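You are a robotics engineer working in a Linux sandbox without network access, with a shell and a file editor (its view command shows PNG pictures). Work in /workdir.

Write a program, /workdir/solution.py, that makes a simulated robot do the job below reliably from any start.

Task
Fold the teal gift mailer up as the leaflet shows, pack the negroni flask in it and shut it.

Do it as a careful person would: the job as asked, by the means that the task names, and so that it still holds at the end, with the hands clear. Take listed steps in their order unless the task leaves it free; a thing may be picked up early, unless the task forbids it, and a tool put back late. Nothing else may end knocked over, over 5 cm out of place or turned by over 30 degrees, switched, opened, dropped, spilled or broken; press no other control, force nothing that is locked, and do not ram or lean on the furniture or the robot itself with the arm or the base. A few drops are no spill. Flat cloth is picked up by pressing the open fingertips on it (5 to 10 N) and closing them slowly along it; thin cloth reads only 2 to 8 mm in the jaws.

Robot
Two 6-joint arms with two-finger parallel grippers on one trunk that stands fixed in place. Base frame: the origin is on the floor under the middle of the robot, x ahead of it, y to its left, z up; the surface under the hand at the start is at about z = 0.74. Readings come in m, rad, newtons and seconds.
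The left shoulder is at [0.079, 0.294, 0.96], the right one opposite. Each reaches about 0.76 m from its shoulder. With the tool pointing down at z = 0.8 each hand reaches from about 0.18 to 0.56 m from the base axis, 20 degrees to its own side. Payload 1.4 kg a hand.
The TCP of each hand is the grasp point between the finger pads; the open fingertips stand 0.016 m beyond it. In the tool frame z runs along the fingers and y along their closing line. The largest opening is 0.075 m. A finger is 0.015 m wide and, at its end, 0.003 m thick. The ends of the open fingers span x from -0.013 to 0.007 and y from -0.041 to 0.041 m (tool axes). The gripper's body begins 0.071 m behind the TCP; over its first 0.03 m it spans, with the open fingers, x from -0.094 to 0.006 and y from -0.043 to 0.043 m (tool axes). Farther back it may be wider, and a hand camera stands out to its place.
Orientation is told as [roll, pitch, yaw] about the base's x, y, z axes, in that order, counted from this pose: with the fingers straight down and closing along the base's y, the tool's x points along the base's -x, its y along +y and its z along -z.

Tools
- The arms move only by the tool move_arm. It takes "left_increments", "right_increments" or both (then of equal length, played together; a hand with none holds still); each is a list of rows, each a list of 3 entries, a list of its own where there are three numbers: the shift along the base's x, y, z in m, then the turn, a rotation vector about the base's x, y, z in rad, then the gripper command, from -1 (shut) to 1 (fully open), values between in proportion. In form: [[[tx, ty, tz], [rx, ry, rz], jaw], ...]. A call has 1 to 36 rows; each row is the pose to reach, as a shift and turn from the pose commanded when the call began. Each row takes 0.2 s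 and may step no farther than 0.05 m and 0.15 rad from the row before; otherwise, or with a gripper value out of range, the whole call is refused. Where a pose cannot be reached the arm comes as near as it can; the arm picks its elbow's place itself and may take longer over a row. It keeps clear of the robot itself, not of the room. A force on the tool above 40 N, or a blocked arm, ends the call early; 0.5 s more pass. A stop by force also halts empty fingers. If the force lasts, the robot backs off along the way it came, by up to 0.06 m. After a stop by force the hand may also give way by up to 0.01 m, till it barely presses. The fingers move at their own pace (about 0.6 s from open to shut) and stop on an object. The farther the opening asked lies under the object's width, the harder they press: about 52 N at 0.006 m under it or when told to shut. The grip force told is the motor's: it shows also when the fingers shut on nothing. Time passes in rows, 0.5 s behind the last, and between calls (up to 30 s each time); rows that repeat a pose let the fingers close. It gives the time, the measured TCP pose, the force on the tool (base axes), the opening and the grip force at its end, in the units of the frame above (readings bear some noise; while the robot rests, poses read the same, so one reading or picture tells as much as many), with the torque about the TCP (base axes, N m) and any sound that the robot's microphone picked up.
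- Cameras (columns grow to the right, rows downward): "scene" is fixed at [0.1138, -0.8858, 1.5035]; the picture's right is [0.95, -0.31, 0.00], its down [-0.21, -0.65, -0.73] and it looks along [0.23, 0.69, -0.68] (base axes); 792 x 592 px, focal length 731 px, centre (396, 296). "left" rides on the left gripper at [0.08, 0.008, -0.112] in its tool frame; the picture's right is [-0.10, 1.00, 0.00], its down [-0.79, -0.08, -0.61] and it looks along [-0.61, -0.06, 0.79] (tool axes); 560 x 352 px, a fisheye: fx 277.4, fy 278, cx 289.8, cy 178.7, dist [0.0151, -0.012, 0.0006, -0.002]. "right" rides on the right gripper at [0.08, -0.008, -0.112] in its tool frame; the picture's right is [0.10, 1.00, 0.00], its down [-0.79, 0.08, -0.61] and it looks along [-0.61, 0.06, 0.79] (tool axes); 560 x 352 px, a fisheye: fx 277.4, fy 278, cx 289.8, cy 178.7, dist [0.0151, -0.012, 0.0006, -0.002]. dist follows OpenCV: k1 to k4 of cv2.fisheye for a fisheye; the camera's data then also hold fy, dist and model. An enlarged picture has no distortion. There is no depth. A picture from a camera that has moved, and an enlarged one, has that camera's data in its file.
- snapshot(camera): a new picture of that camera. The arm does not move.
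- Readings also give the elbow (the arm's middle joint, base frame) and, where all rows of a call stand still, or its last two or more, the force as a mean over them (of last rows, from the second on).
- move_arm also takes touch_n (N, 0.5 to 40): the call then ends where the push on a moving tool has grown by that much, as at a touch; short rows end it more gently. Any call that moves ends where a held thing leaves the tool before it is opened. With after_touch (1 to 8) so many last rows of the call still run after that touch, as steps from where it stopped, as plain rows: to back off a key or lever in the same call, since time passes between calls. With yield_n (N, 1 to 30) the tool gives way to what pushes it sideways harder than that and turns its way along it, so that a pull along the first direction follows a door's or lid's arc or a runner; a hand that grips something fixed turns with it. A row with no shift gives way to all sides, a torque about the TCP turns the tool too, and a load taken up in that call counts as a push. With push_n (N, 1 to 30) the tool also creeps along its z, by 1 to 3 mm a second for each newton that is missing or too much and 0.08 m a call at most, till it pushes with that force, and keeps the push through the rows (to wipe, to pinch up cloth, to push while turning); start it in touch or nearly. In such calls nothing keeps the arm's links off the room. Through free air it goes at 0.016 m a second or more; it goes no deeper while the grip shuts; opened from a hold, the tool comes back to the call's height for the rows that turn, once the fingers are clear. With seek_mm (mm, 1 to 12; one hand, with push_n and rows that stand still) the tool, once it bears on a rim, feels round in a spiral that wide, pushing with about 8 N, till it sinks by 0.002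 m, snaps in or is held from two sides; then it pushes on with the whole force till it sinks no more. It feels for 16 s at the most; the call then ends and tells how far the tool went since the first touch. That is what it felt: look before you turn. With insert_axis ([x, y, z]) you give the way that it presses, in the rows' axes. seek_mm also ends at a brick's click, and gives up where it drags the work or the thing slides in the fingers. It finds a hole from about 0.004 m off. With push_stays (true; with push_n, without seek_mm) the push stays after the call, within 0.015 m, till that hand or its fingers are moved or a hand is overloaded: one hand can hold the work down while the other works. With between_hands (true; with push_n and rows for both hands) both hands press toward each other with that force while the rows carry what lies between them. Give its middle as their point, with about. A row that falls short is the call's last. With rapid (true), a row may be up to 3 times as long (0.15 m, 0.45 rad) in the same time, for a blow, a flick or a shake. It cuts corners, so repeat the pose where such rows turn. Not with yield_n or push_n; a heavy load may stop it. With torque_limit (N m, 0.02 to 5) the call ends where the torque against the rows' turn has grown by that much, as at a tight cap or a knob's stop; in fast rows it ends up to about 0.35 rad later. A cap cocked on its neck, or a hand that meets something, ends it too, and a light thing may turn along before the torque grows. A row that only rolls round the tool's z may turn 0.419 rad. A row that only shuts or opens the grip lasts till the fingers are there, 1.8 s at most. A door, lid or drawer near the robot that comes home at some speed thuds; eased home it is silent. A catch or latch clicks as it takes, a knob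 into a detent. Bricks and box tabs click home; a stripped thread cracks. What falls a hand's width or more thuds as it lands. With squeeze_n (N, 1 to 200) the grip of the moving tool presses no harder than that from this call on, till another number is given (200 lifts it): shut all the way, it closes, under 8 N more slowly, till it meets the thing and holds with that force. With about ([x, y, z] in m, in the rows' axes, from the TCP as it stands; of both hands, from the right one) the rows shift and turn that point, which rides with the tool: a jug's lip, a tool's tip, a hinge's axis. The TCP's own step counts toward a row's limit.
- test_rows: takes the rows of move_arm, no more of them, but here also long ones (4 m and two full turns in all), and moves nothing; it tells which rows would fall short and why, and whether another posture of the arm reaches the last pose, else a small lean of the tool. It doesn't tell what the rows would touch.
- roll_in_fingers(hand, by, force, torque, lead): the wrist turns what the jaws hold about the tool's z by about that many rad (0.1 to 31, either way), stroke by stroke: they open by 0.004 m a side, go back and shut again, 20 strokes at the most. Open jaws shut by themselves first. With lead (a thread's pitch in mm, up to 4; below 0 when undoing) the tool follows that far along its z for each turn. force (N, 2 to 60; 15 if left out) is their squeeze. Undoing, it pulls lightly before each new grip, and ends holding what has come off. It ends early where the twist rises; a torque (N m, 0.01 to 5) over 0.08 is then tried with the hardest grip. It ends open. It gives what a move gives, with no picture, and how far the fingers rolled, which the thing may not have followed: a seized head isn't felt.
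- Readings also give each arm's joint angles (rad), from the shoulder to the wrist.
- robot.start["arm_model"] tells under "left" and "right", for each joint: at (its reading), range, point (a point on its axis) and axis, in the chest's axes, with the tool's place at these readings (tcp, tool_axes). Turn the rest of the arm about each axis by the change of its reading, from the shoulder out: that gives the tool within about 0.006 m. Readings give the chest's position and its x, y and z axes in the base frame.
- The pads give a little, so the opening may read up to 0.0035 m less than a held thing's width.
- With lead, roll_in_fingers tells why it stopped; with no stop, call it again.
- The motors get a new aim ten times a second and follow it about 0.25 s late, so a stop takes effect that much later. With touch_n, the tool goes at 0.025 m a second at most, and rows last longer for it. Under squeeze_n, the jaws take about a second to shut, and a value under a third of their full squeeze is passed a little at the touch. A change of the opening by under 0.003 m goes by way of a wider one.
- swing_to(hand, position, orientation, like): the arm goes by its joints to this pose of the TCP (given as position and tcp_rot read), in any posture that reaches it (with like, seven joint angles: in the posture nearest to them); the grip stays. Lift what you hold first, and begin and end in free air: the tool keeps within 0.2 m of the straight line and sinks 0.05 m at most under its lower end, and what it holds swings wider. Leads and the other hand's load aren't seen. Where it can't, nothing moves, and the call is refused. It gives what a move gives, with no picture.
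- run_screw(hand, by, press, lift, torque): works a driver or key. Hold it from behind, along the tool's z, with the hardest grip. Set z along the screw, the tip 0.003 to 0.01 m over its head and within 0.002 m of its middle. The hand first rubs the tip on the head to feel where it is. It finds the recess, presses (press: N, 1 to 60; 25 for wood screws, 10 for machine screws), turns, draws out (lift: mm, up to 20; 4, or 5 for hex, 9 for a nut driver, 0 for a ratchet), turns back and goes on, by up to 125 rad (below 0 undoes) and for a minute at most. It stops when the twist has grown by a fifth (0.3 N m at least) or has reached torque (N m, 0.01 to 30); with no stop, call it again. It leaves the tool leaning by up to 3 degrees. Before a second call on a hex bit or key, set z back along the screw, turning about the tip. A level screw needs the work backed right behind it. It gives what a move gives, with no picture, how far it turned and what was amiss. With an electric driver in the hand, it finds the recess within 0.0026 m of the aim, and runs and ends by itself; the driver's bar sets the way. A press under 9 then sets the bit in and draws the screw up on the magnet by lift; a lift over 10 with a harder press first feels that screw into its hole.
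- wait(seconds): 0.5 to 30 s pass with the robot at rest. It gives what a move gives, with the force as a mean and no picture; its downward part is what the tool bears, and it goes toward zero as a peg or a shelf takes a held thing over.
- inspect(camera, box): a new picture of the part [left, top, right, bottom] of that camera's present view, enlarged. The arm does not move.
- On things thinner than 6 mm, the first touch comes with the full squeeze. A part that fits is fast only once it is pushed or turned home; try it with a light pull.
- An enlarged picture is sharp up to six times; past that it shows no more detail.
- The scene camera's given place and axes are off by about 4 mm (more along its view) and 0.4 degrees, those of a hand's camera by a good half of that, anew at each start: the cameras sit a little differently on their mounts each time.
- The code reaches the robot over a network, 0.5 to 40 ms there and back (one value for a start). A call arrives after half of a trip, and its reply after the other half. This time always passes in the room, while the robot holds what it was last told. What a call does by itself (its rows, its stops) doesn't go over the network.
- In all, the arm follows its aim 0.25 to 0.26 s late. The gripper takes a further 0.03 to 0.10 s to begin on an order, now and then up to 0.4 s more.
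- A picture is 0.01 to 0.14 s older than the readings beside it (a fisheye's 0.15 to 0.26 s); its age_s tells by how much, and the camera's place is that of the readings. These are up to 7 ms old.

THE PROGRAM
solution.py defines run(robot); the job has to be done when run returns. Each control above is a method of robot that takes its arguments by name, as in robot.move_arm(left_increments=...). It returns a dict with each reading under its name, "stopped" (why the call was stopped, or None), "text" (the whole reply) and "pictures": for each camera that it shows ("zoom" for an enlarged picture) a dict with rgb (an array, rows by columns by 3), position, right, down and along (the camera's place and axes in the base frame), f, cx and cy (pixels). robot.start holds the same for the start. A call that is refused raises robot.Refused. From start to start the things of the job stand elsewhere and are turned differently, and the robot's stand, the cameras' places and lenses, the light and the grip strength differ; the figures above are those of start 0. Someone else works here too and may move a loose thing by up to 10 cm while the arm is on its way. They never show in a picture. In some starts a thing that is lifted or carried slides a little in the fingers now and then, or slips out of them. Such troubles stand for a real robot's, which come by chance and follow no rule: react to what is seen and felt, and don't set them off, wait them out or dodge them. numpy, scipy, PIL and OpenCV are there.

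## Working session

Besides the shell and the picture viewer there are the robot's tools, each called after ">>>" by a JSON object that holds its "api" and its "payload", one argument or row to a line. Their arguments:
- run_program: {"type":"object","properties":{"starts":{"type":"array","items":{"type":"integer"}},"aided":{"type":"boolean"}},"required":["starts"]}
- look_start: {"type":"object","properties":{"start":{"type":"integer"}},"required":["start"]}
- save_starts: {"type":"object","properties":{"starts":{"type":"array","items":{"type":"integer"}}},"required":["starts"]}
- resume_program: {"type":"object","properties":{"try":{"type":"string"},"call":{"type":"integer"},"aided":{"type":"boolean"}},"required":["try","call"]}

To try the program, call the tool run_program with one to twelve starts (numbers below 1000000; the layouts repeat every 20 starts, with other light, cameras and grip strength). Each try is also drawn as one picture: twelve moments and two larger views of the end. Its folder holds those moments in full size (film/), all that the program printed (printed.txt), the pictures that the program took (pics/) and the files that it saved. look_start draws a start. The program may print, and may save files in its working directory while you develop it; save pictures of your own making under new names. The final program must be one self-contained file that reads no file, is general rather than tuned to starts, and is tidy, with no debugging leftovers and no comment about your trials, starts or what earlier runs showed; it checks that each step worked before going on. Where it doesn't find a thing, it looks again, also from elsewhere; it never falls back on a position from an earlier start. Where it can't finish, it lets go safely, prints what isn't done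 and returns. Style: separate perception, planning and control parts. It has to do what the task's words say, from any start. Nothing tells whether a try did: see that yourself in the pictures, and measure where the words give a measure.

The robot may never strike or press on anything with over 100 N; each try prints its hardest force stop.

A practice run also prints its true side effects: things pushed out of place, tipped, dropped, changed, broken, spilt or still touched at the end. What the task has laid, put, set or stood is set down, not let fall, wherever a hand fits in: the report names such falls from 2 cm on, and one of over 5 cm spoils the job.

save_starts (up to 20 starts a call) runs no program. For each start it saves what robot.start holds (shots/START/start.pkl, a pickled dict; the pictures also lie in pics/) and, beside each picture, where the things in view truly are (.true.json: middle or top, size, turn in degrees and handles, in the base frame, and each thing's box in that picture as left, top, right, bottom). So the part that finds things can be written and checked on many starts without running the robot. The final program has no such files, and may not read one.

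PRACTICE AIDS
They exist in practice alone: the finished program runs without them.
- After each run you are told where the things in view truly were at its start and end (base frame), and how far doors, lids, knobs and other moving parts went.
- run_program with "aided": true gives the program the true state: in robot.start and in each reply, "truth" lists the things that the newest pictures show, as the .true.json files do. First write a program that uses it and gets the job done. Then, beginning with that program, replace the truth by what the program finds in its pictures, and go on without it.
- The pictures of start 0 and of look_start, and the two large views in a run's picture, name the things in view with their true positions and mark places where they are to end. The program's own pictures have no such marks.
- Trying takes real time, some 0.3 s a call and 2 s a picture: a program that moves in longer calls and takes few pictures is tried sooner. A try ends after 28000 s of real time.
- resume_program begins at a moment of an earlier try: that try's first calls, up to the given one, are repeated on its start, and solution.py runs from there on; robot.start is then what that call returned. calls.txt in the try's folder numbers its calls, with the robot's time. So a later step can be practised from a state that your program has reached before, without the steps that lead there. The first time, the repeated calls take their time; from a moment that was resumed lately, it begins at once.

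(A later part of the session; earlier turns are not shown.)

```bash
cd /workdir; for k in 25 39; do echo "=== $k"; grep -E '^(## FAIL|  !!|####)' runs/086_start$k/dev.txt | cut -c1-200;  awk '/#### step 15/{f=1} f' runs/086_start$k/dev.txt | head -50 | cut -c1-220; done
```

```text
=== 25
#### step 0 find the blank t=0 real=0
#### step 1 move the flask aside t=9 real=26
#### step 2 pull the blank into reach t=32 real=69
#### step 3 measure the arms t=66 real=147
#### step 4 raise the front wall t=91 real=206
#### step 5 crease the front wall t=141 real=314
#### step 6 raise the back wall t=175 real=376
#### step 7 fold the left ears in t=229 real=481
#### step 8 fold the right ears in t=288 real=569
#### step 9 roll the left wall over t=347 real=647
  !! 326 move_arm ['heard: click, click']
#### step 10 roll the right wall over t=528 real=953
  !! 368 move_arm ['heard: click, click']
#### step 11 pack the flask t=599 real=1093
#### step 12 fold the lid's right wing t=650 real=1178
#### step 13 fold the lid's left wing t=674 real=1218
#### step 14 fold the tuck flap t=711 real=1273
#### step 15 shut the lid t=740 real=1323
## FAIL 577 shut_lid the card does not stay folded
#### STOPPED 15 shut the lid the card does not stay folded
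#### step 15 shut the lid t=740 real=1323
453 travel  l[45,-32,159] e[14,-2,9] F[1,5,9] o75.0 r[-7,90,69] e[-2,1,1] F[-3,-2,1] o0.0 | flap=103 lid=-13 (381,67,0.0) tilt3
454 hold>feel_down  r[-6,90,63] e[-1,1,0] F[-1,-0,1] o0.0 |  (381,67,0.0) tilt4
455 hold>feel_down  r[-8,90,61] e[-3,1,1] F[-0,1,3] o0.0 |  (381,67,0.0) tilt2
456 hold>feel_down  r[-7,89,58] e[-2,-0,1] F[-5,-1,3] o0.0 | back=83 (381,67,0.0) 
457 hold>feel_down  r[-7,89,56] e[-2,-0,2] F[-2,-1,4] o0.0 |  (381,67,0.0) 
458 hold>feel_down  r[-7,86,54] e[-2,-3,3] F[-5,-1,5] o0.0 |  (381,66,0.0) 
459 hold>feel_down  r[-6,86,53] e[-1,-3,5] F[-1,0,6] o0.0 |  (381,66,0.0) 
460 hold>bear  r[-7,85,49] e[-1,-1,-4] F[1,-1,17] o0.0 | Rtop=82 Rinner=97 (381,66,0.0) 
461 push  l[29,-33,161] e[19,-3,10] F[4,8,16] o72.2 | flap=108 lid=-5.5 (381,66,-1.0) 
462 push  l[-23,-28,147] e[-12,2,-2] F[-1,2,3] o72.0 | flap=105 (381,66,-1.0) 
463 push  l[-40,-26,136] e[-10,4,-3] F[1,1,3] o72.0 | lid=-2.6 (381,66,-1.0) 
464 push  l[-42,-27,124] e[-3,3,-1] F[-1,1,4] o72.0 | flap=119 lid=-0.1 (381,66,-1.0) 
465 shut_lid  l[-35,-28,113] e[-8,2,-1] F[3,-2,-1] o49.8 | flap=76 (381,66,-1.0) 
466 push  l[-24,-31,113] e[3,-1,0] F[4,-0,-1] o48.7 | lid=-3.1 (381,66,-1.0) 
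467 push  l[-23,-31,109] e[1,-1,0] F[3,-1,-0] o41.7 |  (381,66,-1.0) 
468 push  l[-20,-30,106] e[1,-0,0] F[4,-1,-1] o35.7 |  (381,66,-1.0) 
469 push  l[-22,-30,104] e[-1,-0,-0] F[3,-1,-1] o33.5 | Rtop=84 Rinner=95 (381,66,-1.0) 
470 push  l[-25,-30,100] e[-3,0,-2] F[2,-1,-2] o33.5 |  (381,66,-1.0) 
471 push  l[-26,-29,97] e[-1,1,-1] F[3,-1,-0] o33.5 |  (381,66,-1.0) 
472 push  l[-31,-28,87] e[-3,2,-4] F[0,1,2] o33.5 |  (381,66,-1.0) 
473 push  l[-27,-30,88] e[4,-0,4] F[-0,1,2] o34.2 |  (381,66,-1.0) 
474 push  l[-34,-30,75] e[0,0,1] F[0,0,3] o36.0 |  (381,66,-1.0) 
475 push  l[-37,-28,67] e[-1,2,-0] F[1,-0,2] o36.0 |  (381,66,-1.0) 
476 push  l[-36,-34,68] e[2,-4,4] F[-0,-1,-4] o33.9 |  (381,66,-1.0) 
477 push  l[-38,-34,67] e[10,-4,8] F[2,-3,1] o45.6 |  (381,66,-1.0) 
478 push  l[-38,-33,68] e[21,-3,9] F[5,-2,-1] o59.4 | front=83 (381,66,0.0) 
479 push  l[-48,-38,65] e[18,-8,10] F[6,0,7] o71.4 |  (362,67,8.0) 
480 push  l[-51,-35,61] e[15,-5,8] F[5,6,21] o71.3 |  (362,67,8.0) 
482 shut_lid  l[-62,-34,146] e[4,-4,4] F[0,0,-2] o72.2 |  (362,67,9.0) 
483 lift  r[-5,87,111] e[1,1,-1] F[1,0,-2] o0.0 |  (364,62,9.0) 
484 survey>swing>swing  l[-84,140,200] e[1,-0,0] F[-0,-0,-2] o75.0 r[-84,139,201] e[1,-1,1] F[2,2,-0] o75.0 |  (366,67,11.0) 
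## 486 fit (369,69,10.8) front=81 back=80 flap=75 Lfear=88 Lbear=89 Lwing=87 Louter=92 Ltop=89 Linner=93 Rfear=88 Rbear=89 Rwing=84 Router=90 Rtop=88 Rinner=93 a=0.60 2s
##   true (3,2,-0.2) back=83 Linner=100 lid=-4.4 Ltop=80
487 survey>swing>swing  l[-83,140,224] e[2,-0,-1] F[-3,0,-2] o75.0 r[-85,139,225] e[0,-1,-0] F[0,0,-3] o75.0 |  (366,67,11.0) 
## 489 fit (368,69,10.8) front=81 back=80 flap=73 Lfear=100 Lbear=100 Lwing=89 Louter=92 Ltop=95 Linner=25 Rfear=110 Rbear=75 Rwing=82 Router=89 Rtop=51 Rinner=75 a=0.60 7s
##   true (2,2,-0.2) Rbear=89 Rtop=85 back=83 Rinner=94 Rwing=86 Rfear=89 Linner=100 lid=-4.4 Ltop=80 Lbear=89 Lfear=89
490 survey>swing>swing  l[-85,141,250] e[0,1,0] F[-2,-1,-2] o75.0 r[-85,139,249] e[0,-1,-1] F[-2,-2,-2] o75.0 |  (366,67,11.0) 
## 492 fit (367,69,10.9) front=81 back=81 flap=73 Lfear=95 Lbear=105 Lwing=89 Louter=94 Ltop=25 Linner=95 Rfear=79 Rbear=75 Rwing=82 Router=87 Rtop=100 Rinner=25 a=0.68 7s
##   true (1,2,-0.1) Rbear=89 Rtop=85 Rinner=94 Rwing=86 Rfear=89 Linner=100 lid=-4.4 Ltop=80 Louter=90 Lbear=89 Lfear=89
493 carry>swing>swing  l[-69,30,85] e[-2,2,1] F[-0,0,1] o36.0 r[-69,256,152] e[1,1,2] F[-1,-0,2] o75.0 |  (366,67,11.0) 
494 carry  l[-58,26,23] e[-0,-2,-1] F[-2,2,2] o2.1 |  (364,66,12.0) 
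495 carry  l[-52,27,82] e[2,-1,-3] F[-0,0,-2] o30.2 | front=88 (389,70,3.0) 
496 carry>survey>swing>swing  l[-86,142,200] e[-1,2,-0] F[2,-1,0] o74.9 r[-86,141,200] e[-1,1,-0] F[0,-0,-1] o75.0 |  (389,70,3.0) 
## 498 fit (392,71,2.7) front=85 back=78 flap=73 Lfear=95 Lbear=105 Lwing=86 Louter=94 Ltop=26 Linner=95 Rfear=78 Rbear=75 Rwing=84 Router=92 Rtop=100 Rinner=24 a=0.59 1s
##   true (3,1,-0.3) Rbear=90 Rtop=85 back=83 Rinner=94 Rfear=89 Linner=100 lid=-3.5 front=88 Ltop=79 Louter=90 Lbear=89 Lfear=90
499 carry>survey>swing>swing  l[-82,140,226] e[3,-0,1] F[-1,-0,-2] o74.9 r[-84,140,224] e[1,-0,-1] F[-0,-1,-2] o75.0 |  (389,70,3.0) 
## 501 fit (391,69,2.9) front=85 back=79 flap=70 Lfear=90 Lbear=71 Lwing=85 Louter=90 Ltop=98 Linner=93 Rfear=90 Rbear=100 Rwing=86 Router=92 Rtop=84 Rinner=24 a=0.71 8s
##   true (2,-1,-0.1) Rbear=90 back=83 Rinner=94 Linner=100 lid=-3.5 front=88 Ltop=79 Lbear=89 flap=76
502 travel  l[48,-34,156] e[14,-4,7] F[1,5,9] o75.0 r[-5,88,68] e[-0,-1,0] F[-3,-2,1] o0.0 | flap=113 lid=-11 (386,66,1.0) tilt4
=== 39
#### step 0 find the blank t=0 real=0
#### step 1 move the flask aside t=10 real=27
#### step 2 pull the blank into reach t=31 real=62
  !! 41 move_arm ["left hand out of reach, approached as far as the arm can: row 2 (row 2: the arm would meet the robot's body; short by 0.01 m and 0.035 rad)"]
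#### step 3 measure the arms t=71 real=149
#### step 4 raise the front wall t=96 real=216
#### step 5 crease the front wall t=148 real=323
  !! 125 move_arm ['stopped in row 2 (right hand): the force on the tool passed its limit at 40 N (the readings are from after the stop); the commanded pose is now the measured one']
## FAIL 125 crease_front>push an arm was stopped on its way
  !! 139 move_arm ['stopped in row 1 (right hand): the force on the tool passed its limit at 40 N (the readings are from after the stop); the commanded pose is now the measured one']
## FAIL 139 crease_front>push an arm was stopped on its way
#### step 6 raise the back wall t=238 real=482
#### step 7 fold the left ears in t=291 real=572
#### step 8 fold the right ears in t=349 real=652
#### step 9 roll the left wall over t=409 real=727
  !! 306 move_arm ['heard: click, click']
#### step 10 roll the right wall over t=491 real=860
  !! 357 move_arm ['heard: click, click']
#### step 11 pack the flask t=569 real=993
  !! 380 move_arm ['the left forearm leant on something, up to 5 N']
  !! 381 move_arm ['the left forearm leant on something, up to 6 N']
  !! 382 move_arm ['the left forearm leant on something, up to 6 N']
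#### step 12 fold the lid's right wing t=612 real=1069
#### step 13 fold the lid's left wing t=636 real=1115
#### step 14 fold the tuck flap t=674 real=1192
#### step 15 shut the lid t=705 real=1248
## FAIL 529 shut_lid the card does not stay folded
#### STOPPED 15 shut the lid the card does not stay folded
#### step 15 shut the lid t=705 real=1248
433 travel  l[33,-34,160] e[14,-4,8] F[1,4,9] o74.9 r[-7,89,67] e[-2,-0,-1] F[-3,-2,1] o0.0 | flap=105 lid=-2.5 (393,31,2.0) tilt5
434 hold>feel_down  r[-5,89,63] e[-0,0,0] F[0,0,2] o0.0 |  (393,31,1.0) tilt6
435 hold>feel_down  r[-5,89,61] e[0,0,1] F[-0,1,2] o0.0 |  (393,31,1.0) tilt5
436 hold>feel_down  r[-6,89,58] e[-1,-0,1] F[-1,1,3] o0.0 | lid=-6.0 (393,31,1.0) tilt3
437 hold>feel_down  r[-8,88,55] e[-3,-1,1] F[-5,-1,2] o0.0 | lid=-9.2 (393,31,1.0) 
438 hold>feel_down  r[-8,88,53] e[-3,-1,2] F[-1,-1,5] o0.0 |  (393,31,1.0) 
439 hold>feel_down  r[-7,88,51] e[-3,-2,3] F[-2,-0,5] o0.0 |  (393,31,1.0) 
440 hold>feel_down  r[-8,86,50] e[-3,-3,5] F[-0,-0,6] o0.0 |  (393,31,1.0) 
441 hold>bear  r[-9,84,46] e[-1,-1,-4] F[-0,0,18] o0.0 |  (393,31,1.0) 
442 push  l[13,-35,156] e[3,-5,4] F[-2,-0,4] o71.8 | flap=122 (393,31,1.0) 
443 push  l[-25,-25,146] e[-13,5,-3] F[4,-2,1] o71.8 | flap=113 lid=1.0 (393,31,1.0) 
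444 push  l[-36,-25,137] e[-6,5,-3] F[2,-1,0] o71.8 |  (393,31,1.0) 
445 push  l[-42,-27,125] e[-2,3,-1] F[0,2,3] o71.8 | flap=119 (393,31,1.0) 
446 shut_lid  l[-33,-29,117] e[-5,1,2] F[2,-1,2] o50.7 | flap=105 lid=-1.8 (393,31,1.0) 
447 push  l[-25,-30,113] e[2,-0,1] F[4,-2,-0] o48.4 | flap=69 (393,31,1.0) 
448 push  l[-27,-27,107] e[-3,3,-2] F[3,-1,-1] o41.3 |  (393,31,1.0) 
449 push  l[-21,-30,106] e[0,-0,-0] F[2,-1,-0] o36.3 |  (393,31,1.0) 
450 push  l[-17,-31,106] e[4,-1,2] F[2,-2,-0] o33.5 |  (393,31,1.0) 
451 push  l[-22,-29,100] e[-0,1,-2] F[3,-1,-1] o33.5 |  (393,31,1.0) 
452 push  l[-26,-30,96] e[-2,0,-2] F[3,-2,-1] o33.5 |  (393,31,1.0) 
453 push  l[-28,-30,90] e[-0,-0,-1] F[2,-1,2] o33.5 |  (393,31,1.0) 
454 push  l[-30,-31,85] e[1,-1,1] F[-0,0,3] o34.3 |  (393,31,1.0) 
455 push  l[-34,-31,76] e[1,-1,1] F[-1,1,2] o35.5 |  (393,31,1.0) 
456 push  l[-37,-28,66] e[-0,2,-1] F[1,1,1] o35.5 |  (393,31,1.0) 
457 push  l[-38,-32,67] e[1,-2,2] F[-1,-0,-2] o34.3 |  (393,31,1.0) 
458 push  l[-37,-34,68] e[10,-4,9] F[1,4,2] o46.0 |  (393,31,1.0) 
459 push  l[-63,-30,56] e[-4,0,-3] F[-2,2,0] o59.7 | front=85 (393,31,1.0) 
460 push  l[-70,-27,52] e[-5,3,-3] F[-3,2,0] o71.8 |  (393,31,1.0) 
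461 push  l[-72,-19,41] e[-7,11,-12] F[-1,1,1] o71.8 |  (393,31,1.0) 
463 shut_lid  l[-64,-31,143] e[1,-1,0] F[-0,-1,-2] o71.8 |  (393,31,1.0) 
464 lift  r[-4,87,108] e[3,1,-2] F[0,1,-2] o0.0 | Rwing=88 (394,29,2.0) 
465 survey>swing>swing  l[-85,140,201] e[0,-0,1] F[-1,-0,-2] o74.5 r[-85,140,199] e[0,-0,-1] F[3,1,0] o74.9 | Rwing=86 flap=67 (395,40,6.0) 
## 467 fit (401,39,5.9) front=82 back=74 lid=16 flap=62 Lfear=88 Lbear=89 Lwing=84 Louter=91 Ltop=90 Linner=93 Rfear=89 Rbear=89 Rwing=85 Router=90 Rtop=89 Rinner=93 a=0.66 2s
##   true (6,-1,-0.1) back=85 lid=-0.8 Rtop=92 Rinner=87 flap=67
468 travel  l[11,-32,156] e[1,-2,5] F[-1,0,4] o74.5 r[-5,89,68] e[-0,0,0] F[-0,-0,1] o0.0 | flap=117 (396,41,5.0) tilt5
469 hold>feel_down  r[-5,88,64] e[-0,-1,1] F[0,-0,2] o0.0 |  (396,41,5.0) tilt4
470 hold>feel_down  r[-6,89,61] e[-1,0,1] F[-1,0,3] o0.0 | lid=-3.7 (396,41,5.0) tilt2
471 hold>feel_down  r[-8,89,58] e[-3,-0,1] F[0,-1,4] o0.0 |  (396,41,5.0) 
472 hold>feel_down  r[-8,88,58] e[-3,-1,4] F[-1,-2,7] o0.0 |  (396,41,5.0) 
473 hold>bear  r[-9,89,55] e[-0,1,-3] F[4,-3,21] o0.0 |  (396,41,5.0) 
474 push  l[-13,-31,151] e[-1,-1,2] F[-3,1,3] o74.5 | flap=123 lid=-1.4 (396,41,5.0) 
475 push  l[-30,-27,137] e[-0,3,-2] F[-1,2,3] o74.5 | flap=116 (396,41,5.0) 
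476 push  l[-39,-27,124] e[0,3,-1] F[-1,1,4] o74.5 | flap=122 lid=1.8 (396,41,5.0) 
477 shut_lid  l[-32,-28,116] e[-4,2,1] F[3,0,2] o51.9 | flap=113 (396,41,5.0) 
478 push  l[-26,-30,113] e[1,0,0] F[2,-2,0] o48.8 | flap=100 lid=-3.5 (396,41,5.0) 
479 push  l[-22,-30,109] e[2,-0,1] F[1,0,0] o41.7 | flap=70 lid=-1.1 (396,41,5.0) 
480 push  l[-23,-29,105] e[-2,1,-1] F[4,-2,-0] o35.9 |  (396,41,5.0) 
481 push  l[-19,-31,105] e[1,-1,1] F[3,-1,-1] o33.9 |  (396,41,5.0) 
482 push  l[-23,-30,101] e[-1,0,-0] F[3,-1,-1] o33.9 |  (396,41,5.0) 
```

```bash
cd /workdir; sed -n 236,460p src/50_plan.py
```

```text
                at(-38, 42, 26, leans[0])]
        leave = [aim(side, 24, 85, 30, leans[-1]), aim(side, 20, 130, 35, (90, -15, 37))]
    else:
        leans = [(90, back, 35) for back in (-8, -8, -5, 0, 0, 0, 0)]
        come = [aim(side, -85, 125, 85, (90, -5, 30)), at(-45, 42, 26, (90, -12, 35))]
        leave = [aim(side, -25, 85, 30, leans[-1]), aim(side, -20, 130, 35, leans[-1])]
    return (come, [at(angle, 32, 25, lean) for angle, lean in zip(angles, leans)],
            leave + [aim(side, -12, 135, 88, (90, -3, 30))])


def roll_push(side, outer, bend, along, out, opening=0):
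    """The inner finger on the outside of an inner wall."""
    goal = aim(side, -18, *(side_wall_point(outer, bend, along) + 3 * unit(outer + bend - 90)),
               (0, -22, out), opening)
    return Aim(goal.tip @ shift(0, side * goal.opening / 2, 0), goal.opening)


def roll_ways(side, start):
    """A hand's ways to a side wall, and up with it until its inner part reaches over the ears."""
    keys = ((0, 9, 66, 45), (0, 13, 38, 45), (8, 24, 37, 45), (25, 36, 37, 42), (52, 40, 37, 34),
            (70, 45, 36, 25, 18), (86, 50, 36, 15, 36), (90, 80, 36, 8, 52), (90, 108, 37, 4, 50))
    if start < 25:
        come = [aim(side, -18, 230, 50, (0, -20, 40)), aim(side, -18, 226, 20, (0, -22, 45))]
    else:
        come, keys = [roll_push(side, start - 20, 25, 45, 35), roll_push(side, start - 5, 25, 38, 35)], keys[4:]
    return come, [roll_push(side, *key) for key in keys]


def reroll_ways(side, start):
    """The same for a side wall that has been rolled and has sprung open: the outer finger raises it."""
    def at(outer, out, opening, height=42):
        goal = aim(side, -18, *((93.2, 1.3) + height * unit(outer) + 1.5 * unit(outer - 90)), (0, -22, out), opening)
        return Aim(goal.tip @ shift(0, -side * goal.opening / 2, 0), goal.opening)

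    start = np.clip(start, 40, 70)
    return ([at(start - 12, 45, 75, height) for height in (85, 44)],
            [at(*key) for key in ((start + 5, 42, 72), (76, 34, 70), (89, 24, 66), (89, 10, 50))]
            + [roll_push(side, 89, 122, 38, 4, 43)])


def roll_pinch(side, z, opening):
    """Jaws astride a rolled side wall, the outer one close to it."""
    return aim(side, -18, min(89.8, 95.5 - opening / 2), z, (0, -22, opening / 12), opening)


def ear_prop(side, wall, angle, opening=0, above=0):
    """Jaws astride a folded ear, by which they set its wall's angle."""
    u, z = (54, 1.3 + above) + 34 * unit(angle) + 30 * unit(angle + 90)
    lean = 55 - angle if wall == "back" else angle - 108
    return aim(side, TOWARD[wall] * (u - 0.3 * above), 91, z, (0, lean, 0), opening)


UPRIGHT = panel_frames({"back": 90})


def riding(panel, folds):
    """How a panel has moved from where it is when back wall, lid and flap stand upright."""
    return panel_frames(folds)[panel] @ inv(UPRIGHT[panel])


def wing_pinch(side, angle, opening, off=0, above=0):
    v, z = (114, 124 + above) + off * unit(40)
    return aim(side, 54, v, z, (90, 0, 50), opening).moved(
        riding(("wing", side), {"back": 87, "lid": 2, ("wing", side): angle}))


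def wing_stop(side, v=96.5, z=28):
    """A fingertip beside the mailer, which keeps it from turning with the far wing."""
    return aim(side, -42, v, z, (15, -10, 52))


def wing_turn(side, mailer, place, keys):
    """Both hands' ways through keys of (wing's angle, share of the mailer's turn against it)."""
    turned = place + (0.008, 0.015 * (side - 1), (4 - 12 * side) * DEG)
    ways = {side: [], -side: []}
    for angle, part in keys:
        frame = inv(mailer.frame) @ blend(mailer.frame, on_table(turned), part)
        ways[side].append(wing_pinch(side, angle, 0).moved(frame))
        ways[-side].append(wing_stop(-side).moved(frame))
    return ways


def pitched(pitch, out):
    """Axes of the left hand, closing across the lid's creases and pitched toward the front."""
    return rotv((0, -pitch * DEG, 0)) @ attitude(LEFT, 90, 0, out)


def flap_pinch(angle, pitch, opening, newtons=0, off=0, before=0, lid=-3):
    spot = np.r_[54 - before, (15, 196) + off * unit(60)] * MM
    spot = apply(riding("flap", {"back": 87, "lid": lid, "flap": angle}), spot)
    return Aim(pose(pitched(pitch, 22), spot), opening * MM, (0.25 * newtons, 0, -newtons))


def over_right_wall():
    """The way of the right hand as it comes to hold the mailer down by its side wall."""
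    return [aim(RIGHT, -5, v, z, (0, 0, 33)) for v, z in ((135, 100), (100, 80), (89, 68))]


def outside(panel, lid, flap, past):
    """A point on the outside of lid or flap, so many mm past the crease between them."""
    return apply(riding(panel, {"back": 91, "lid": lid, "flap": flap}), np.array([55.3, -30, 160.8 + past]) * MM)


def astride_lid(rear, pitch, opening):
    """Open jaws whose rear finger touches the given point."""
    spot = rear + rotv((0, -pitch * DEG, 0)) @ (-opening / 2, 0, 0.003)
    return Aim(pose(pitched(pitch, 42), spot), opening)


def lid_push(lid, short, pitch, opening=72, off=0):
    """The rear finger on the lid, so many mm short of the flap."""
    clear = rotv((0, -lid * DEG, 0)) @ (off * MM, 0, 0)
    return astride_lid(outside("lid", lid, 0, -short) + clear, pitch, opening * MM)


def lid_corner(lid, flap, past=31):
    """One finger on the lid and one on the flap: between them they set both angles."""
    rear = outside("lid", lid, flap, -28)
    span = rear - outside("flap", lid, flap, past)
    return astride_lid(rear, np.arctan2(span[2], span[0]) / DEG, np.linalg.norm(span))


def flask_grips():
    """Hand poses across the flask's body, in its frame; the upright ones first."""
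    leans = sorted(((pitch, roll) for pitch in (0, -10, 10, -20, 20, -30, 30, -40) for roll in (0, -8, 8)),
                   key=lambda lean: abs(lean[0]) + 4 * abs(lean[1]))
    return [pose(rotv((0, 0, yaw)) @ attitude(LEFT, 0, *lean), (0, 0, 0.006))
            for lean in leans for yaw in (0, np.pi)]


def flask_hover(grip):
    """Above a grip, from where the hand's camera sees the whole flask."""
    return Aim(shift(0, 0, 0.04) @ grip @ shift(0.035, 0, -0.06), FULL_OPENING)


def flask_room(flask, site, table):
    """How far a flask lies from the table's edges and from what is swept over."""
    outline = apply(flask, FLASK_OUTLINE)
    return min(table.within(outline) - 0.015,
               *(-MM * cv2.pointPolygonTest(SWEPT, tuple(point[:2] / MM), True) for point in outline - site))


def plan_site(table, shoulder):
    """A shift of all places of work that keeps the mailer on the table, and good spots for the flask."""
    floor = np.array([(u, v, 0) for u in (-0.04, 0.04) for v in (-0.047, 0.047)])
    spots = [on_table((x, y, yaw)) for x in np.arange(0.3, 0.65, 0.02) for y in np.arange(0.1, 0.46, 0.02)
             for yaw in np.arange(0, 360, 30) * DEG]
    spots = [spot for spot in spots if table.within(apply(spot, FLASK_OUTLINE)) > 0.015]

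    def merit(spot, site):
        way = (spot[:3, 3] - shoulder)[:2]
        strain = np.linalg.norm(way) + 0.2 * abs(way @ spot[:2, 1])
        return min(flask_room(spot, site, table), 0.022) - 0.02 * strain - 0.3 * max(strain - 0.56, 0)

    options = []
    for back in np.arange(0, 0.11, 0.02):
        site = np.array([0.25 * back, -back, 0])
        support = min(table.within(apply(on_table(place + site), floor))
                      for place in (*EAR_PLACE.values(), *ROLL_PLACE.values()))
        ranked = sorted(spots, key=lambda spot: -merit(spot, site))[:24]
        if ranked:
            options.append((min(support, 0.015) + merit(ranked[0], site) - 0.3 * back, site, ranked))
    if not options:
        raise Failed("there is no room on the table")
    return max(options, key=lambda option: option[0])[1:]


def grips_in_reach(arm, flask):
    for grip in flask_grips():
        take = flask @ grip
        if leeway(arm, [flask_hover(take), Aim(shift(0, 0, 0.04) @ take), Aim(take)]) > 0.1:
            yield grip, take


def plan_parking(arm, flask, spots):
    """A grip on the flask, and the hand's poses on the way to one of the spots."""
    for grip, take in grips_in_reach(arm, flask):
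        for end in (spot @ grip for spot in spots):
            if leeway(arm, [flask_hover(end), Aim(shift(0, 0, 0.04) @ end), Aim(end), Aim(take)]) > 0.1:
                return grip, [Aim(shift(0, 0, 0.014) @ tip) for tip in (take, end)]
    return None


def passes(mailer, aims):
    """Whether a hand that holds the flask keeps clear of the mailer along these aims."""
    solids = mailer.solids()
    return not any(clearances(hand_solids(blend(a.tip, b.tip, part), FLASK_WIDTH), solids, 0.01)
                   for a, b in zip(aims, aims[1:]) for part in np.linspace(0.1, 1, 8))


def plan_packing(arm, flask, mailer):
    """A grip on the flask, the hand's way low over the table to the mailer, and its way on into it."""
    for grip, take in grips_in_reach(arm, flask):
        def at(u, v, z, yaw=0, back=-7):
            turn = rotv((0, back * DEG, 0)) @ rotv((0, 0, (90 * cap_left + yaw) * DEG))
            return Aim(mailer.frame @ pose(turn, np.array([u, v, z]) * MM) @ grip)

        cap_left = np.sign(grip[0, 0])
        middle = -cap_left * (FLASK_FOOT + FLASK_CAP) / 2 / MM
        high = [at(-25, 185, 72, 5), at(-10, middle, 72), at(-3, middle, 28), at(-1, middle, 16)]
        for detour in ([], [at(100, 215, 14, -90, 0), at(-10, 215, 14, -70, 0)]):
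            low = [Aim(shift(0, 0, 0.014) @ take), *detour, at(-25, 205, 14, 15, -3)]
            if abs(grip[2, 1]) < 0.01 and leeway(arm, low + high) > 0.1 and passes(mailer, low):
                return grip, low, high
    return None


def plan_coaxing(arm, flask):
    """A fingertip above a flask that cannot be gripped where it lies, and the shift that draws it nearer."""
    way = (flask[:3, 3] - arm.points[0]) * (1, 1, 0)
    distance = np.linalg.norm(way)
    frame = on_table((*flask[:2, 3], np.arctan2(way[1], way[0])))
    over = aim(LEFT, 0, 0, 42, (0, np.interp(distance, (0.42, 0.65), (0, -50)), 0)).moved(frame)
    return over, way / distance * np.clip(0.36 - distance, -0.06, 0.06)
```

```bash
cd /workdir; for r in 086_start25 086_start39 084_start0; do echo "=== $r";  awk '/#### step 14/{f=1} /#### step 15/{f=0} f' runs/$r/dev.txt | grep -v feel_down| tail -14 | cut -c1-230; done;  awk '/#### step 15/{f=1} f' runs/084_start0/dev.txt | grep -v feel_down| cut -c1-200
```

```text
=== 086_start25
#### step 14 fold the tuck flap t=711 real=1273
436 travel  l[68,36,228] e[-2,1,-2] F[-5,2,-3] o60.3 r[-8,89,68] e[-3,-0,0] F[-4,-2,1] o0.0 |  (384,71,1.0) 
441 hold>bear  r[-6,88,57] e[-0,1,-2] F[2,-1,13] o0.0 |  (384,71,1.0) 
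442 fold_flap  l[68,16,192] e[-1,1,-3] F[-4,3,8] o2.1 | flap=8.0 lid=-4.0 (384,71,1.0) 
443 fold_flap  l[46,17,162] e[-0,2,-5] F[-1,0,7] o2.1 | flap=89 lid=-9.9 (384,71,1.0) 
444 fold_flap  l[47,17,158] e[2,2,3] F[-1,1,4] o12.7 | flap=84 lid=-7.1 (384,71,1.0) 
445 fold_flap  l[48,17,154] e[4,2,8] F[-0,1,5] o16.2 | flap=90 (384,71,1.0) 
446 fold_flap  l[43,16,134] e[-2,1,-3] F[-2,1,5] o20.4 | flap=129 (384,71,1.0) 
448 fold_flap  l[1,31,193] e[3,-4,5] F[1,0,-2] o33.7 | flap=76 lid=-3.8 (384,71,1.0) 
449 travel  l[-55,110,200] e[0,-0,-0] F[-3,1,-1] o33.7 r[-2,133,100] e[3,-2,0] F[4,2,-1] o0.0 |  (384,71,1.0) 
450 survey>swing>swing  l[-84,140,200] e[1,0,-0] F[-3,0,-3] o75.0 r[-87,140,200] e[-2,0,0] F[1,1,-2] o74.9 |  (384,71,1.0) 
## 452 fit (387,71,1.1) front=86 back=80 flap=70 Lfear=88 Lbear=89 Lwing=85 Louter=91 Ltop=88 Linner=93 Rfear=88 Rbear=89 Rwing=85 Router=92 Rtop=88 Rinner=93 a=0.70 1s
##   true (3,0,0.1) Rtop=80 back=86 Rinner=99 Linner=100 lid=-3.8 Ltop=80 flap=76
== checkpoint 452
=== 086_start39
#### step 14 fold the tuck flap t=674 real=1192
416 travel  l[71,35,229] e[-0,-0,-1] F[-5,3,-2] o60.1 r[-5,89,67] e[-0,-0,-1] F[-4,-1,0] o0.0 |  (392,34,2.0) 
421 hold>bear  r[-5,89,56] e[0,1,-2] F[0,-0,12] o0.0 |  (392,34,2.0) 
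422 fold_flap  l[68,15,193] e[-1,-0,-2] F[-1,1,10] o2.0 | flap=6.7 lid=-4.4 (392,34,2.0) 
423 fold_flap  l[45,15,161] e[-1,-0,-6] F[-0,-4,6] o2.0 | flap=86 back=85 (392,34,2.0) 
424 fold_flap  l[45,14,157] e[0,-1,2] F[-1,-1,3] o12.5 | flap=79 lid=-1.2 (392,34,2.0) 
425 fold_flap  l[46,14,152] e[2,-1,7] F[-1,-1,5] o16.0 | flap=86 (392,34,2.0) 
426 fold_flap  l[45,15,139] e[1,-0,2] F[-2,-1,7] o20.7 | flap=115 (392,34,2.0) 
428 fold_flap  l[0,33,193] e[2,-2,5] F[2,-1,-1] o33.9 | flap=68 lid=1.2 (392,34,2.0) 
429 travel  l[-56,110,198] e[-1,-0,-2] F[0,1,-2] o33.9 r[-4,134,100] e[1,-1,-0] F[1,0,-2] o0.0 |  (392,34,2.0) 
430 survey>swing>swing  l[-85,140,198] e[-0,0,-2] F[-3,1,-1] o74.9 r[-86,141,200] e[-1,1,-0] F[4,1,1] o74.9 |  (392,34,2.0) 
## 432 fit (397,33,2.5) front=86 back=78 lid=10 flap=65 Lfear=88 Lbear=89 Lwing=85 Louter=92 Ltop=89 Linner=93 Rfear=89 Rbear=89 Rwing=85 Router=92 Rtop=88 Rinner=93 a=0.64 1s
##   true (5,-1,0.5) back=85 lid=1.2 Rtop=92 Rinner=87
== checkpoint 432
=== 084_start0
#### step 14 fold the tuck flap t=592 real=1044
367 travel  l[73,34,230] e[2,-1,-0] F[-4,1,-1] o59.6 r[-70,254,150] e[-0,-1,-0] F[-4,0,-1] o75.0 |  (379,67,7.0) 
368 fold_flap  l[72,16,193] e[3,1,-2] F[1,2,15] o2.0 | flap=7.8 lid=-3.4 (383,66,8.0) 
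369 fold_flap  l[35,18,169] e[-1,3,-7] F[-2,-1,8] o2.2 | flap=71 lid=-0.1 (383,66,7.0) 
370 fold_flap  l[33,17,163] e[0,2,0] F[-3,1,5] o12.6 | flap=68 lid=2.4 (383,67,7.0) 
371 fold_flap  l[36,17,152] e[2,2,2] F[-3,1,7] o16.2 | flap=90 lid=-0.7 (383,67,7.0) 
372 fold_flap  l[41,17,136] e[1,2,-2] F[-2,0,6] o20.4 | flap=124 (383,67,7.0) tilt2
374 fold_flap  l[1,32,193] e[3,-3,6] F[-1,0,-2] o34.2 | flap=71 (383,67,7.0) 
375 travel  l[-50,110,201] e[5,-0,1] F[-3,0,-2] o34.2 |  (383,67,7.0) 
376 survey>swing>swing  l[-86,140,199] e[-1,0,-1] F[-1,-1,-1] o75.0 r[-87,141,200] e[-2,1,-0] F[0,-1,-3] o75.0 |  (383,67,7.0) 
## 378 fit (379,69,7.5) front=86 back=82 lid=5.5 flap=65 Lfear=89 Lbear=89 Lwing=84 Louter=88 Ltop=87 Linner=93 Rfear=89 Rbear=89 Rwing=86 Router=91 Rtop=87 Rinner=93 a=0.81 1s
##   true (-4,2,0.5) Linner=89 Ltop=90 back=87 lid=-1.3 flap=71
== checkpoint 378
#### step 15 shut the lid t=616 real=1086
379 carry>swing>swing  l[-59,28,85] e[0,-0,-0] F[-2,3,0] o36.1 r[-70,255,149] e[0,0,-1] F[1,0,1] o75.0 |  (383,67,7.0) 
380 carry  l[-55,30,24] e[0,2,0] F[-2,0,4] o2.2 |  (382,67,8.0) 
381 carry  l[-52,27,83] e[2,-1,-2] F[1,0,-2] o30.2 |  (393,69,2.0) 
382 carry>survey>swing>swing  l[-84,141,201] e[1,1,1] F[3,-1,1] o75.0 r[-85,141,201] e[-0,1,1] F[2,0,-2] o75.0 |  (393,69,2.0) 
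## 384 fit (389,71,2.5) front=87 back=82 lid=5.8 flap=65 Lfear=89 Lbear=89 Lwing=84 Louter=88 Ltop=87 Linner=93 Rfear=89 Rbear=89 Rwing=86 Router=91 Rtop=88 Rinner=93 a=0.82 1s
##   true (-4,2,0.5) Linner=89 back=87 lid=-0.8 flap=71
385 travel  l[32,-31,153] e[6,-1,2] F[-1,-0,0] o75.0 r[-5,90,68] e[0,1,-0] F[-4,-2,1] o0.0 | flap=76 (393,67,2.0) 
390 hold>bear  r[-8,89,54] e[-1,2,-4] F[3,-3,22] o0.0 | Rtop=93 Rinner=87 (393,67,2.0) 
391 push  l[14,-30,151] e[4,0,-1] F[5,-1,0] o72.0 | lid=7.2 (393,67,2.0) 
392 push  l[-5,-30,149] e[6,-0,1] F[5,-1,2] o72.2 | lid=15 back=90 (393,67,2.0) 
393 push  l[-28,-31,140] e[2,-1,1] F[2,0,2] o72.2 | lid=31 (393,67,2.0) 
394 push  l[-41,-32,127] e[-1,-2,2] F[1,1,4] o72.0 | Rwing=90 lid=45 (393,67,2.0) 
395 shut_lid  l[-27,-32,116] e[1,-2,2] F[4,0,1] o51.2 |  (393,67,2.0) 
396 push  l[-27,-31,114] e[-0,-1,1] F[3,-1,1] o48.4 | flap=78 (393,67,2.0) 
397 push  l[-28,-29,108] e[-4,1,-0] F[2,-0,1] o42.3 | flap=91 lid=48 (393,67,2.0) 
398 push  l[-27,-29,104] e[-6,1,-3] F[0,-0,2] o36.4 | flap=104 lid=51 (393,67,2.0) 
399 push  l[-16,-29,107] e[4,1,2] F[-2,1,1] o31.9 | flap=125 lid=43 (393,67,2.0) 
400 push  l[-19,-31,104] e[3,-1,2] F[1,-0,2] o31.6 | lid=45 (393,67,2.0) 
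401 push  l[-22,-31,99] e[2,-1,2] F[1,1,3] o33.9 | flap=123 lid=48 (393,67,2.0) 
402 push  l[-27,-30,90] e[0,-0,-1] F[0,1,4] o33.9 | lid=55 (393,67,2.0) 
403 push  l[-27,-30,86] e[4,-0,2] F[2,-0,3] o32.8 | flap=127 (392,68,2.0) 
404 push  l[-33,-30,76] e[1,0,2] F[2,-1,3] o39.5 | flap=117 lid=63 (392,68,2.0) 
405 push  l[-36,-30,68] e[0,-0,1] F[0,2,4] o36.7 | lid=71 Lwing=88 (392,68,2.0) 
  !! 406 move_arm ['stopped in row 2 (left hand): the held thing left the tool; the commanded pose is now the measured one']
407 push  l[-35,-30,67] e[3,-0,2] F[-1,1,1] o32.5 | lid=75 (392,68,2.0) 
408 push  l[-36,-32,68] e[11,-2,9] F[2,2,3] o45.1 | flap=107 lid=73 (392,68,2.0) 
409 push  l[-43,-33,66] e[16,-3,7] F[4,-0,3] o59.9 | flap=99 lid=70 front=85 (378,71,9.0) 
410 push  l[-44,-34,66] e[21,-4,10] F[4,2,6] o71.4 | flap=102 lid=62 (371,71,11.0) 
411 push  l[-47,-32,60] e[18,-2,8] F[5,8,22] o70.8 | lid=65 (371,71,11.0) 
413 shut_lid  l[-59,-31,147] e[7,-1,4] F[-0,0,-2] o71.7 | flap=74 lid=42 (366,72,12.0) 
414 lift  r[-6,88,113] e[1,0,-5] F[0,1,-2] o0.0 | Rwing=87 (368,69,12.0) 
415 survey>swing>swing  l[-81,142,202] e[4,2,2] F[1,0,-2] o74.8 r[-86,142,198] e[-1,2,-2] F[3,1,1] o74.5 |  (367,74,12.0) 
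## 417 fit (362,76,11.5) front=83 back=90 lid=42 flap=75 Lfear=88 Lbear=89 Lwing=85 Louter=89 Ltop=87 Linner=92 Rfear=88 Rbear=89 Rwing=85 Router=88 Rtop=88 Rinner=93 a=0.89 2s
##   true (-5,2,-0.5) Linner=89 Rtop=92 Rinner=87
418 travel  l[-25,-25,140] e[3,5,-0] F[-3,1,-0] o74.8 r[-7,90,65] e[-2,1,-3] F[-3,-2,0] o0.0 |  (367,74,12.0) 
422 hold>bear  r[-10,90,55] e[-2,1,-3] F[2,-5,24] o0.0 |  (366,74,12.0) 
423 push  l[-36,-30,128] e[3,-0,3] F[-3,0,1] o72.0 |  (366,74,12.0) 
424 shut_lid  l[-28,-28,115] e[-1,2,2] F[3,-2,0] o48.2 | lid=46 (366,74,12.0) 
425 push  l[-26,-30,115] e[1,-0,2] F[0,-0,1] o48.2 | flap=77 (366,74,12.0) 
426 push  l[-27,-30,109] e[-3,0,0] F[1,-1,0] o42.3 | flap=87 lid=51 (366,74,12.0) 
427 push  l[-27,-29,105] e[-6,1,-2] F[1,-2,1] o36.7 | flap=100 (366,74,12.0) 
428 push  l[-23,-29,103] e[-2,1,-1] F[-1,-1,1] o33.9 | flap=114 (366,74,12.0) 
429 push  l[-24,-29,100] e[-2,1,-1] F[-2,1,4] o33.9 | lid=54 (366,74,12.0) 
430 push  l[-26,-29,96] e[-1,1,-1] F[-3,1,4] o33.9 | lid=57 (366,74,12.0) 
431 push  l[-30,-29,88] e[-2,1,-2] F[-3,0,4] o33.9 | lid=62 (366,74,12.0) 
432 push  l[-31,-30,82] e[-0,0,-2] F[-3,0,3] o33.9 | lid=65 (366,74,12.0) 
433 push  l[-27,-31,78] e[7,-1,4] F[-3,1,2] o33.9 | flap=125 lid=63 (366,74,12.0) 
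434 push  l[-30,-33,73] e[6,-3,6] F[-1,1,3] o33.9 | Rwing=89 lid=67 (366,74,12.0) 
435 push  l[-30,-34,74] e[8,-4,9] F[0,0,-0] o34.4 | flap=120 (366,74,12.0) 
436 push  l[-39,-34,67] e[8,-4,8] F[2,1,5] o45.6 | flap=100 lid=71 (366,74,12.0) 
437 push  l[-49,-32,66] e[10,-2,7] F[0,-0,1] o59.6 | flap=98 lid=76 (366,74,12.0) 
438 push  l[-69,-27,55] e[-4,3,-1] F[0,1,2] o71.7 | flap=91 lid=88 (366,74,12.0) 
439 push  l[-72,-24,48] e[-7,6,-5] F[-6,6,17] o71.4 | flap=88 lid=91 (366,74,12.0) 
441 shut_lid  l[-62,-33,146] e[3,-3,3] F[-0,-1,-2] o71.7 |  (366,74,12.0) 
442 lift  r[-7,90,114] e[1,1,-4] F[0,1,-2] o0.0 |  (366,74,12.0) 
443 survey>swing>swing  l[-82,140,202] e[3,0,2] F[-0,1,-3] o74.8 r[-87,141,197] e[-2,1,-3] F[3,1,1] o75.0 |  (366,74,12.0) 
## 445 fit (361,77,11.7) front=83 back=92 lid=94 flap=85 Lfear=88 Lbear=89 Lwing=85 Louter=89 Ltop=88 Linner=93 Rfear=88 Rbear=89 Rwing=85 Router=90 Rtop=88 Rinner=93 a=0.89 2s
##   true (-5,3,-0.3) Linner=89 Rtop=93 Lwing=89 Rinner=87 Rwing=89 flap=88
== checkpoint 445
#### DONE t=718 real=1301
```

```bash
cd /workdir; awk '/#### step 5/{f=1} /#### step 6/{f=0} f' runs/086_start39/dev.txt | cut -c1-190 | head -30; echo ==== 28;  awk '/#### step 1/{f=1} f' runs/086_start28/dev.txt | tail -22 | cut -c1-220; echo ==== 27;  awk '/#### step 11/{f=1} f' runs/086_start27/dev.txt | cut -c1-200 | head -30
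```

```text
#### step 5 crease the front wall t=148 real=323
118 travel  l[-70,119,97] e[0,-1,2] F[1,-0,1] o0.0 r[39,-5,11] e[1,0,-1] F[-2,-2,1] o0.0 |  (377,19,4.0) 
119 hold>feel_down  r[39,-5,8] e[1,-0,1] F[1,-1,3] o0.0 |  (376,19,4.0) 
120 hold>feel_down  r[39,-6,6] e[1,-1,2] F[-4,-4,7] o0.0 | Louter=-0.0 (376,20,4.0) 
121 hold>bear  r[36,-5,3] e[-3,1,-3] F[0,-6,22] o0.0 |  (376,20,4.0) 
122 travel  l[-89,25,29] e[-5,5,-5] F[-0,2,2] o0.0 |  (376,20,4.0) 
123 push  l[-68,17,45] e[-2,-3,2] F[-2,-0,-4] o0.0 | front=78 (376,20,4.0) 
124 push  l[-51,20,45] e[-2,-0,-0] F[-4,-1,2] o0.0 | front=99 (376,20,4.0) 
  !! 125 move_arm ['stopped in row 2 (right hand): the force on the tool passed its limit at 40 N (the readings are from after the stop); the commanded pose is now the measured one']
## FAIL 125 crease_front>push an arm was stopped on its way
125 push  l[-36,18,41] e[0,0,0] F[0,-2,0] o0.0 | front=114 Lfear=3.6 (382,21,3.0) 
126 retreat  l[-54,37,118] e[4,-9,8] F[0,0,-2] o12.1 | front=73 Lfear=14 (392,24,-1.0) 
127 retreat  r[47,18,112] e[6,-3,2] F[1,1,-2] o12.1 | Louter=-2.4 (393,24,-1.0) 
128 survey>swing>swing  l[-79,136,137] e[1,-4,2] F[-3,2,-1] o74.9 r[-77,139,136] e[3,-1,1] F[3,1,-0] o74.9 |  (393,24,-1.0) 
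## 130 fit (399,21,-1.8) front=72 Lfear=13 a=0.83 1s
##   true (6,-3,-0.8) Rwing=1.3
131 travel  l[-69,120,96] e[1,0,1] F[-0,-1,2] o0.0 r[37,-5,12] e[-1,-0,0] F[-3,-3,1] o0.0 |  (393,24,-1.0) 
132 hold>feel_down  r[38,-5,7] e[-0,0,0] F[-1,-1,3] o0.0 |  (393,24,-1.0) 
133 hold>feel_down  r[37,-5,6] e[-1,-0,2] F[-2,-2,7] o0.0 | Louter=-0.0 (393,24,-1.0) 
134 hold>bear  r[35,-5,3] e[-2,1,-3] F[2,-5,22] o0.0 |  (393,24,-1.0) 
135 travel  l[-88,25,32] e[-4,5,-2] F[1,0,2] o0.0 |  (393,24,-1.0) 
136 push  l[-65,17,46] e[1,-3,3] F[1,-2,-3] o0.0 | front=82 (393,24,-1.0) 
137 push  l[-51,19,44] e[-1,-1,-2] F[-6,0,2] o0.0 | front=100 (393,24,-1.0) 
138 push  l[-44,22,34] e[-9,2,-7] F[-9,2,7] o0.0 | front=113 Louter=-3.7 Ltop=3.1 (393,25,-1.0) 
  !! 139 move_arm ['stopped in row 1 (right hand): the force on the tool passed its limit at 40 N (the readings are from after the stop); the commanded pose is now the measured one']
## FAIL 139 crease_front>push an arm was stopped on its way
139 push  l[-35,22,32] e[0,0,0] F[0,0,1] o0.0 | front=119 Lfear=2.2 Louter=-0.0 Ltop=0.9 (400,25,-2.0) 
140 retreat  l[-56,45,115] e[2,-4,5] F[1,-1,-2] o12.1 | front=74 Lfear=13 (407,27,-4.0) 
141 retreat  r[31,25,107] e[-9,3,-3] F[1,0,-2] o12.1 | Louter=-2.3 (407,25,-4.0) 
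142 survey>swing>swing  l[-81,140,136] e[-1,-0,1] F[-4,-0,-1] o74.9 r[-93,145,133] e[-13,5,-2] F[3,2,0] o74.5 |  (407,25,-4.0) 
==== 28
30 drag_blank>feel_down  l[48,139,8] e[0,-0,0] F[-2,2,1] o0.0 r[92,20,8] e[0,1,0] F[-2,-1,2] o0.0 |  (255,-125,-32.0) 
31 drag_blank>feel_down  l[48,138,7] e[0,-1,2] F[3,-2,7] o0.0 r[93,19,6] e[1,-0,1] F[-1,-1,1] o0.0 |  (255,-125,-32.0) 
32 drag_blank>feel_down  r[92,18,4] e[0,-1,2] F[2,-1,9] o0.0 |  (255,-125,-32.0) 
33 drag_blank>bear  l[47,138,7] e[-1,-0,-1] F[2,1,11] o0.0 r[93,18,4] e[0,0,-0] F[2,-0,12] o0.0 |  (255,-125,-32.0) 
34 drag_blank>slide  l[23,163,7] e[3,-5,0] F[3,-4,11] o0.0 r[78,-9,4] e[-0,5,0] F[-2,-5,12] o0.0 |  (252,-104,-29.0) 
35 drag_blank>slide  l[-3,189,7] e[5,-6,0] F[3,-6,11] o0.0 r[61,-45,5] e[-3,2,1] F[-2,-5,9] o0.0 |  (251,-77,-25.0) 
36 drag_blank>slide  l[-32,215,7] e[5,-6,1] F[2,-5,11] o0.0 r[46,-80,6] e[-2,1,0] F[-2,-5,10] o0.0 |  (252,-51,-21.0) 
37 drag_blank>slide  l[-62,242,8] e[3,-4,0] F[3,-4,10] o0.0 r[29,-115,7] e[-4,-1,1] F[-3,-5,7] o0.0 |  (251,-23,-17.0) 
38 drag_blank>slide  l[-89,265,8] e[4,-5,0] F[2,-5,11] o0.0 r[12,-149,8] e[-3,-1,1] F[-3,-6,8] o0.0 |  (252,2,-12.0) 
39 drag_blank>slide  l[-118,288,9] e[4,-5,0] F[3,-5,10] o0.0 r[-4,-182,8] e[-2,-2,1] F[-3,-6,7] o0.0 |  (254,26,-8.0) 
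40 drag_blank>slide  l[-95,308,9] e[-2,-2,0] F[-4,-0,7] o0.0 r[24,-198,8] e[-2,-1,-0] F[-6,-1,6] o0.0 |  (275,30,-8.0) 
41 drag_blank>slide  l[-67,326,8] e[-2,-1,-1] F[-4,-0,7] o0.0 r[62,-221,7] e[7,-6,-1] F[-4,-2,5] o0.0 |  (306,30,-9.0) 
42 drag_blank>slide  l[-38,341,7] e[-2,-3,-1] F[-4,-1,6] o0.0 r[91,-234,-2] e[7,-2,-9] F[-1,-1,0] o0.0 |  (330,31,-11.0) 
43 drag_blank>slide  l[-36,343,8] e[0,-2,1] F[-1,-1,6] o0.0 r[90,-238,-2] e[6,-6,-0] F[3,1,11] o0.0 |  (330,32,-11.0) 
44 drag_blank>slide  l[-36,343,8] e[0,-1,-0] F[-1,-2,8] o0.0 r[92,-248,4] e[8,-16,6] F[2,-1,16] o0.0 |  (330,32,-11.0) 
45 drag_blank>slide  l[-36,343,7] e[0,-1,-0] F[-5,-1,7] o0.0 r[94,-254,11] e[11,-21,7] F[3,1,16] o0.0 |  (330,32,-11.0) 
46 drag_blank>bear  l[-36,341,7] e[-0,-2,-0] F[2,-0,6] o0.0 r[93,-252,11] e[-2,1,0] F[4,2,4] o0.0 |  (327,34,-13.0) 
47 drag_blank  l[-34,342,57] e[2,1,0] F[1,0,-3] o0.0 r[92,-253,58] e[-1,-0,-4] F[1,2,-2] o0.0 |  (327,34,-13.0) 
  !! 48 move_arm ['stopped in row 13 (right hand): the arm was blocked; the commanded pose is now the measured one']
## FAIL 48 bring_blank>swing an arm was stopped on its way
48 swing  l[-61,141,134] e[0,0,0] F[-1,0,-1] o74.8 r[-65,143,130] e[0,-0,0] F[-1,-0,-0] o74.8 |  (327,34,-13.0) 
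#### STOPPED 2 pull the blank into reach an arm was stopped on its way
==== 27
#### step 11 pack the flask t=606 real=1157
381 carry>swing>swing  l[-56,28,85] e[1,-0,0] F[1,0,0] o36.0 r[-71,255,151] e[-1,0,1] F[2,2,0] o75.0 |  (384,115,-3.0) 
382 carry  l[-55,29,22] e[-0,1,-2] F[-0,-0,2] o2.2 |  (383,115,-3.0) 
383 carry  l[-53,27,84] e[1,-1,-1] F[0,0,-2] o30.0 |  (387,64,0.0) 
384 carry>survey>swing>swing  l[-80,141,134] e[-0,1,-1] F[3,-1,0] o75.0 r[-79,141,134] e[1,1,-1] F[-3,-3,-0] o75.0 |  (387,64,0.0) 
## 386 fit (381,70,-0.0) front=88 back=89 lid=-5.0 Lfear=89 Lbear=89 Lwing=7.4 Louter=89 Ltop=87 Linner=93 Rfear=89 Rbear=89 Router=88 Rtop=86 Rinner=93 a=0.90 1s
##   true (-6,6,-0.0) Rtop=81 Rinner=99 Ltop=81 Linner=98
387 swing>swing  l[-72,256,150] e[-2,1,-0] F[-3,-2,-0] o75.0 r[-72,254,149] e[-2,-1,-1] F[3,0,0] o75.0 |  (387,64,0.0) 
388 take_flask>coax_flask>swing  l[-75,371,82] e[2,1,-0] F[-2,-2,-0] o0.0 |  (387,64,0.0) 
389 take_flask>coax_flask  l[-81,369,42] e[-4,-1,-0] F[0,0,0] o0.0 |  (387,64,0.0) 
390 take_flask>coax_flask>feel_down  l[-77,369,37] e[0,-1,-0] F[-0,0,1] o0.0 |  (387,64,0.0) 
391 take_flask>coax_flask>feel_down  l[-77,369,34] e[-0,-1,-0] F[-1,-0,2] o0.0 |  (387,64,0.0) 
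392 take_flask>coax_flask>feel_down  l[-77,370,31] e[-1,0,-0] F[1,0,3] o0.0 |  (387,64,0.0) 
393 take_flask>coax_flask>feel_down  l[-78,369,28] e[-1,-1,-0] F[-0,1,3] o0.0 |  (387,64,0.0) 
394 take_flask>coax_flask>feel_down  l[-79,370,27] e[-2,0,2] F[1,-0,14] o0.0 |  (387,64,0.0) 
395 take_flask>coax_flask>bear  l[-79,370,27] e[-0,0,-0] F[-1,-1,15] o0.0 |  (387,64,0.0) 
  !! 396 move_arm ['the left forearm leant on something, up to 11 N', 'stopped in row 4 (left hand): the arm was blocked (hand on something outside); the commanded pose is now the measured one']
## FAIL 396 pack_flask>take_flask>coax_flask>slide an arm was stopped on its way
396 take_flask>coax_flask>slide  l[-22,401,28] e[0,0,0] F[5,2,4] o0.0 |  (387,64,0.0) 
  !! 397 move_arm ['the left forearm leant on something, up to 14 N']
397 retreat  l[-8,404,112] e[14,4,2] F[1,-1,-1] o12.0 |  (387,64,0.0) 
398 retreat  r[-78,262,199] e[3,-1,1] F[-0,1,-2] o75.0 |  (387,64,0.0) 
399 survey>swing>swing  l[-68,144,137] e[12,4,2] F[3,0,0] o75.0 r[-78,139,136] e[2,-1,1] F[-3,-2,-0] o75.0 |  (387,64,0.0) 
## 401 fit (381,69,-0.1) front=88 back=89 lid=-4.7 Lfear=89 Lbear=89 Lwing=7.6 Louter=89 Ltop=87 Linner=93 Rfear=89 Rbear=89 Router=87 Rtop=86 Rinner=93 a=0.89 0s
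##   true (-6,5,-0.1) Rtop=81 Rinner=99 Ltop=81 Linner=98
## flask 1 None
## flask -1 None
402 swing>swing  l[-68,255,151] e[2,-0,1] F[-2,-1,-0] o75.0 r[-72,255,150] e[-2,0,-0] F[2,1,-0] o75.0 |  (387,64,0.0) 
403 take_flask>coax_flask>swing  l[-75,372,83] e[3,2,1] F[-2,-2,0] o0.0 |  (387,64,0.0) 
404 take_flask>coax_flask  l[-79,371,42] e[-2,0,0] F[-1,0,1] o0.0 |  (387,64,0.0) 
```

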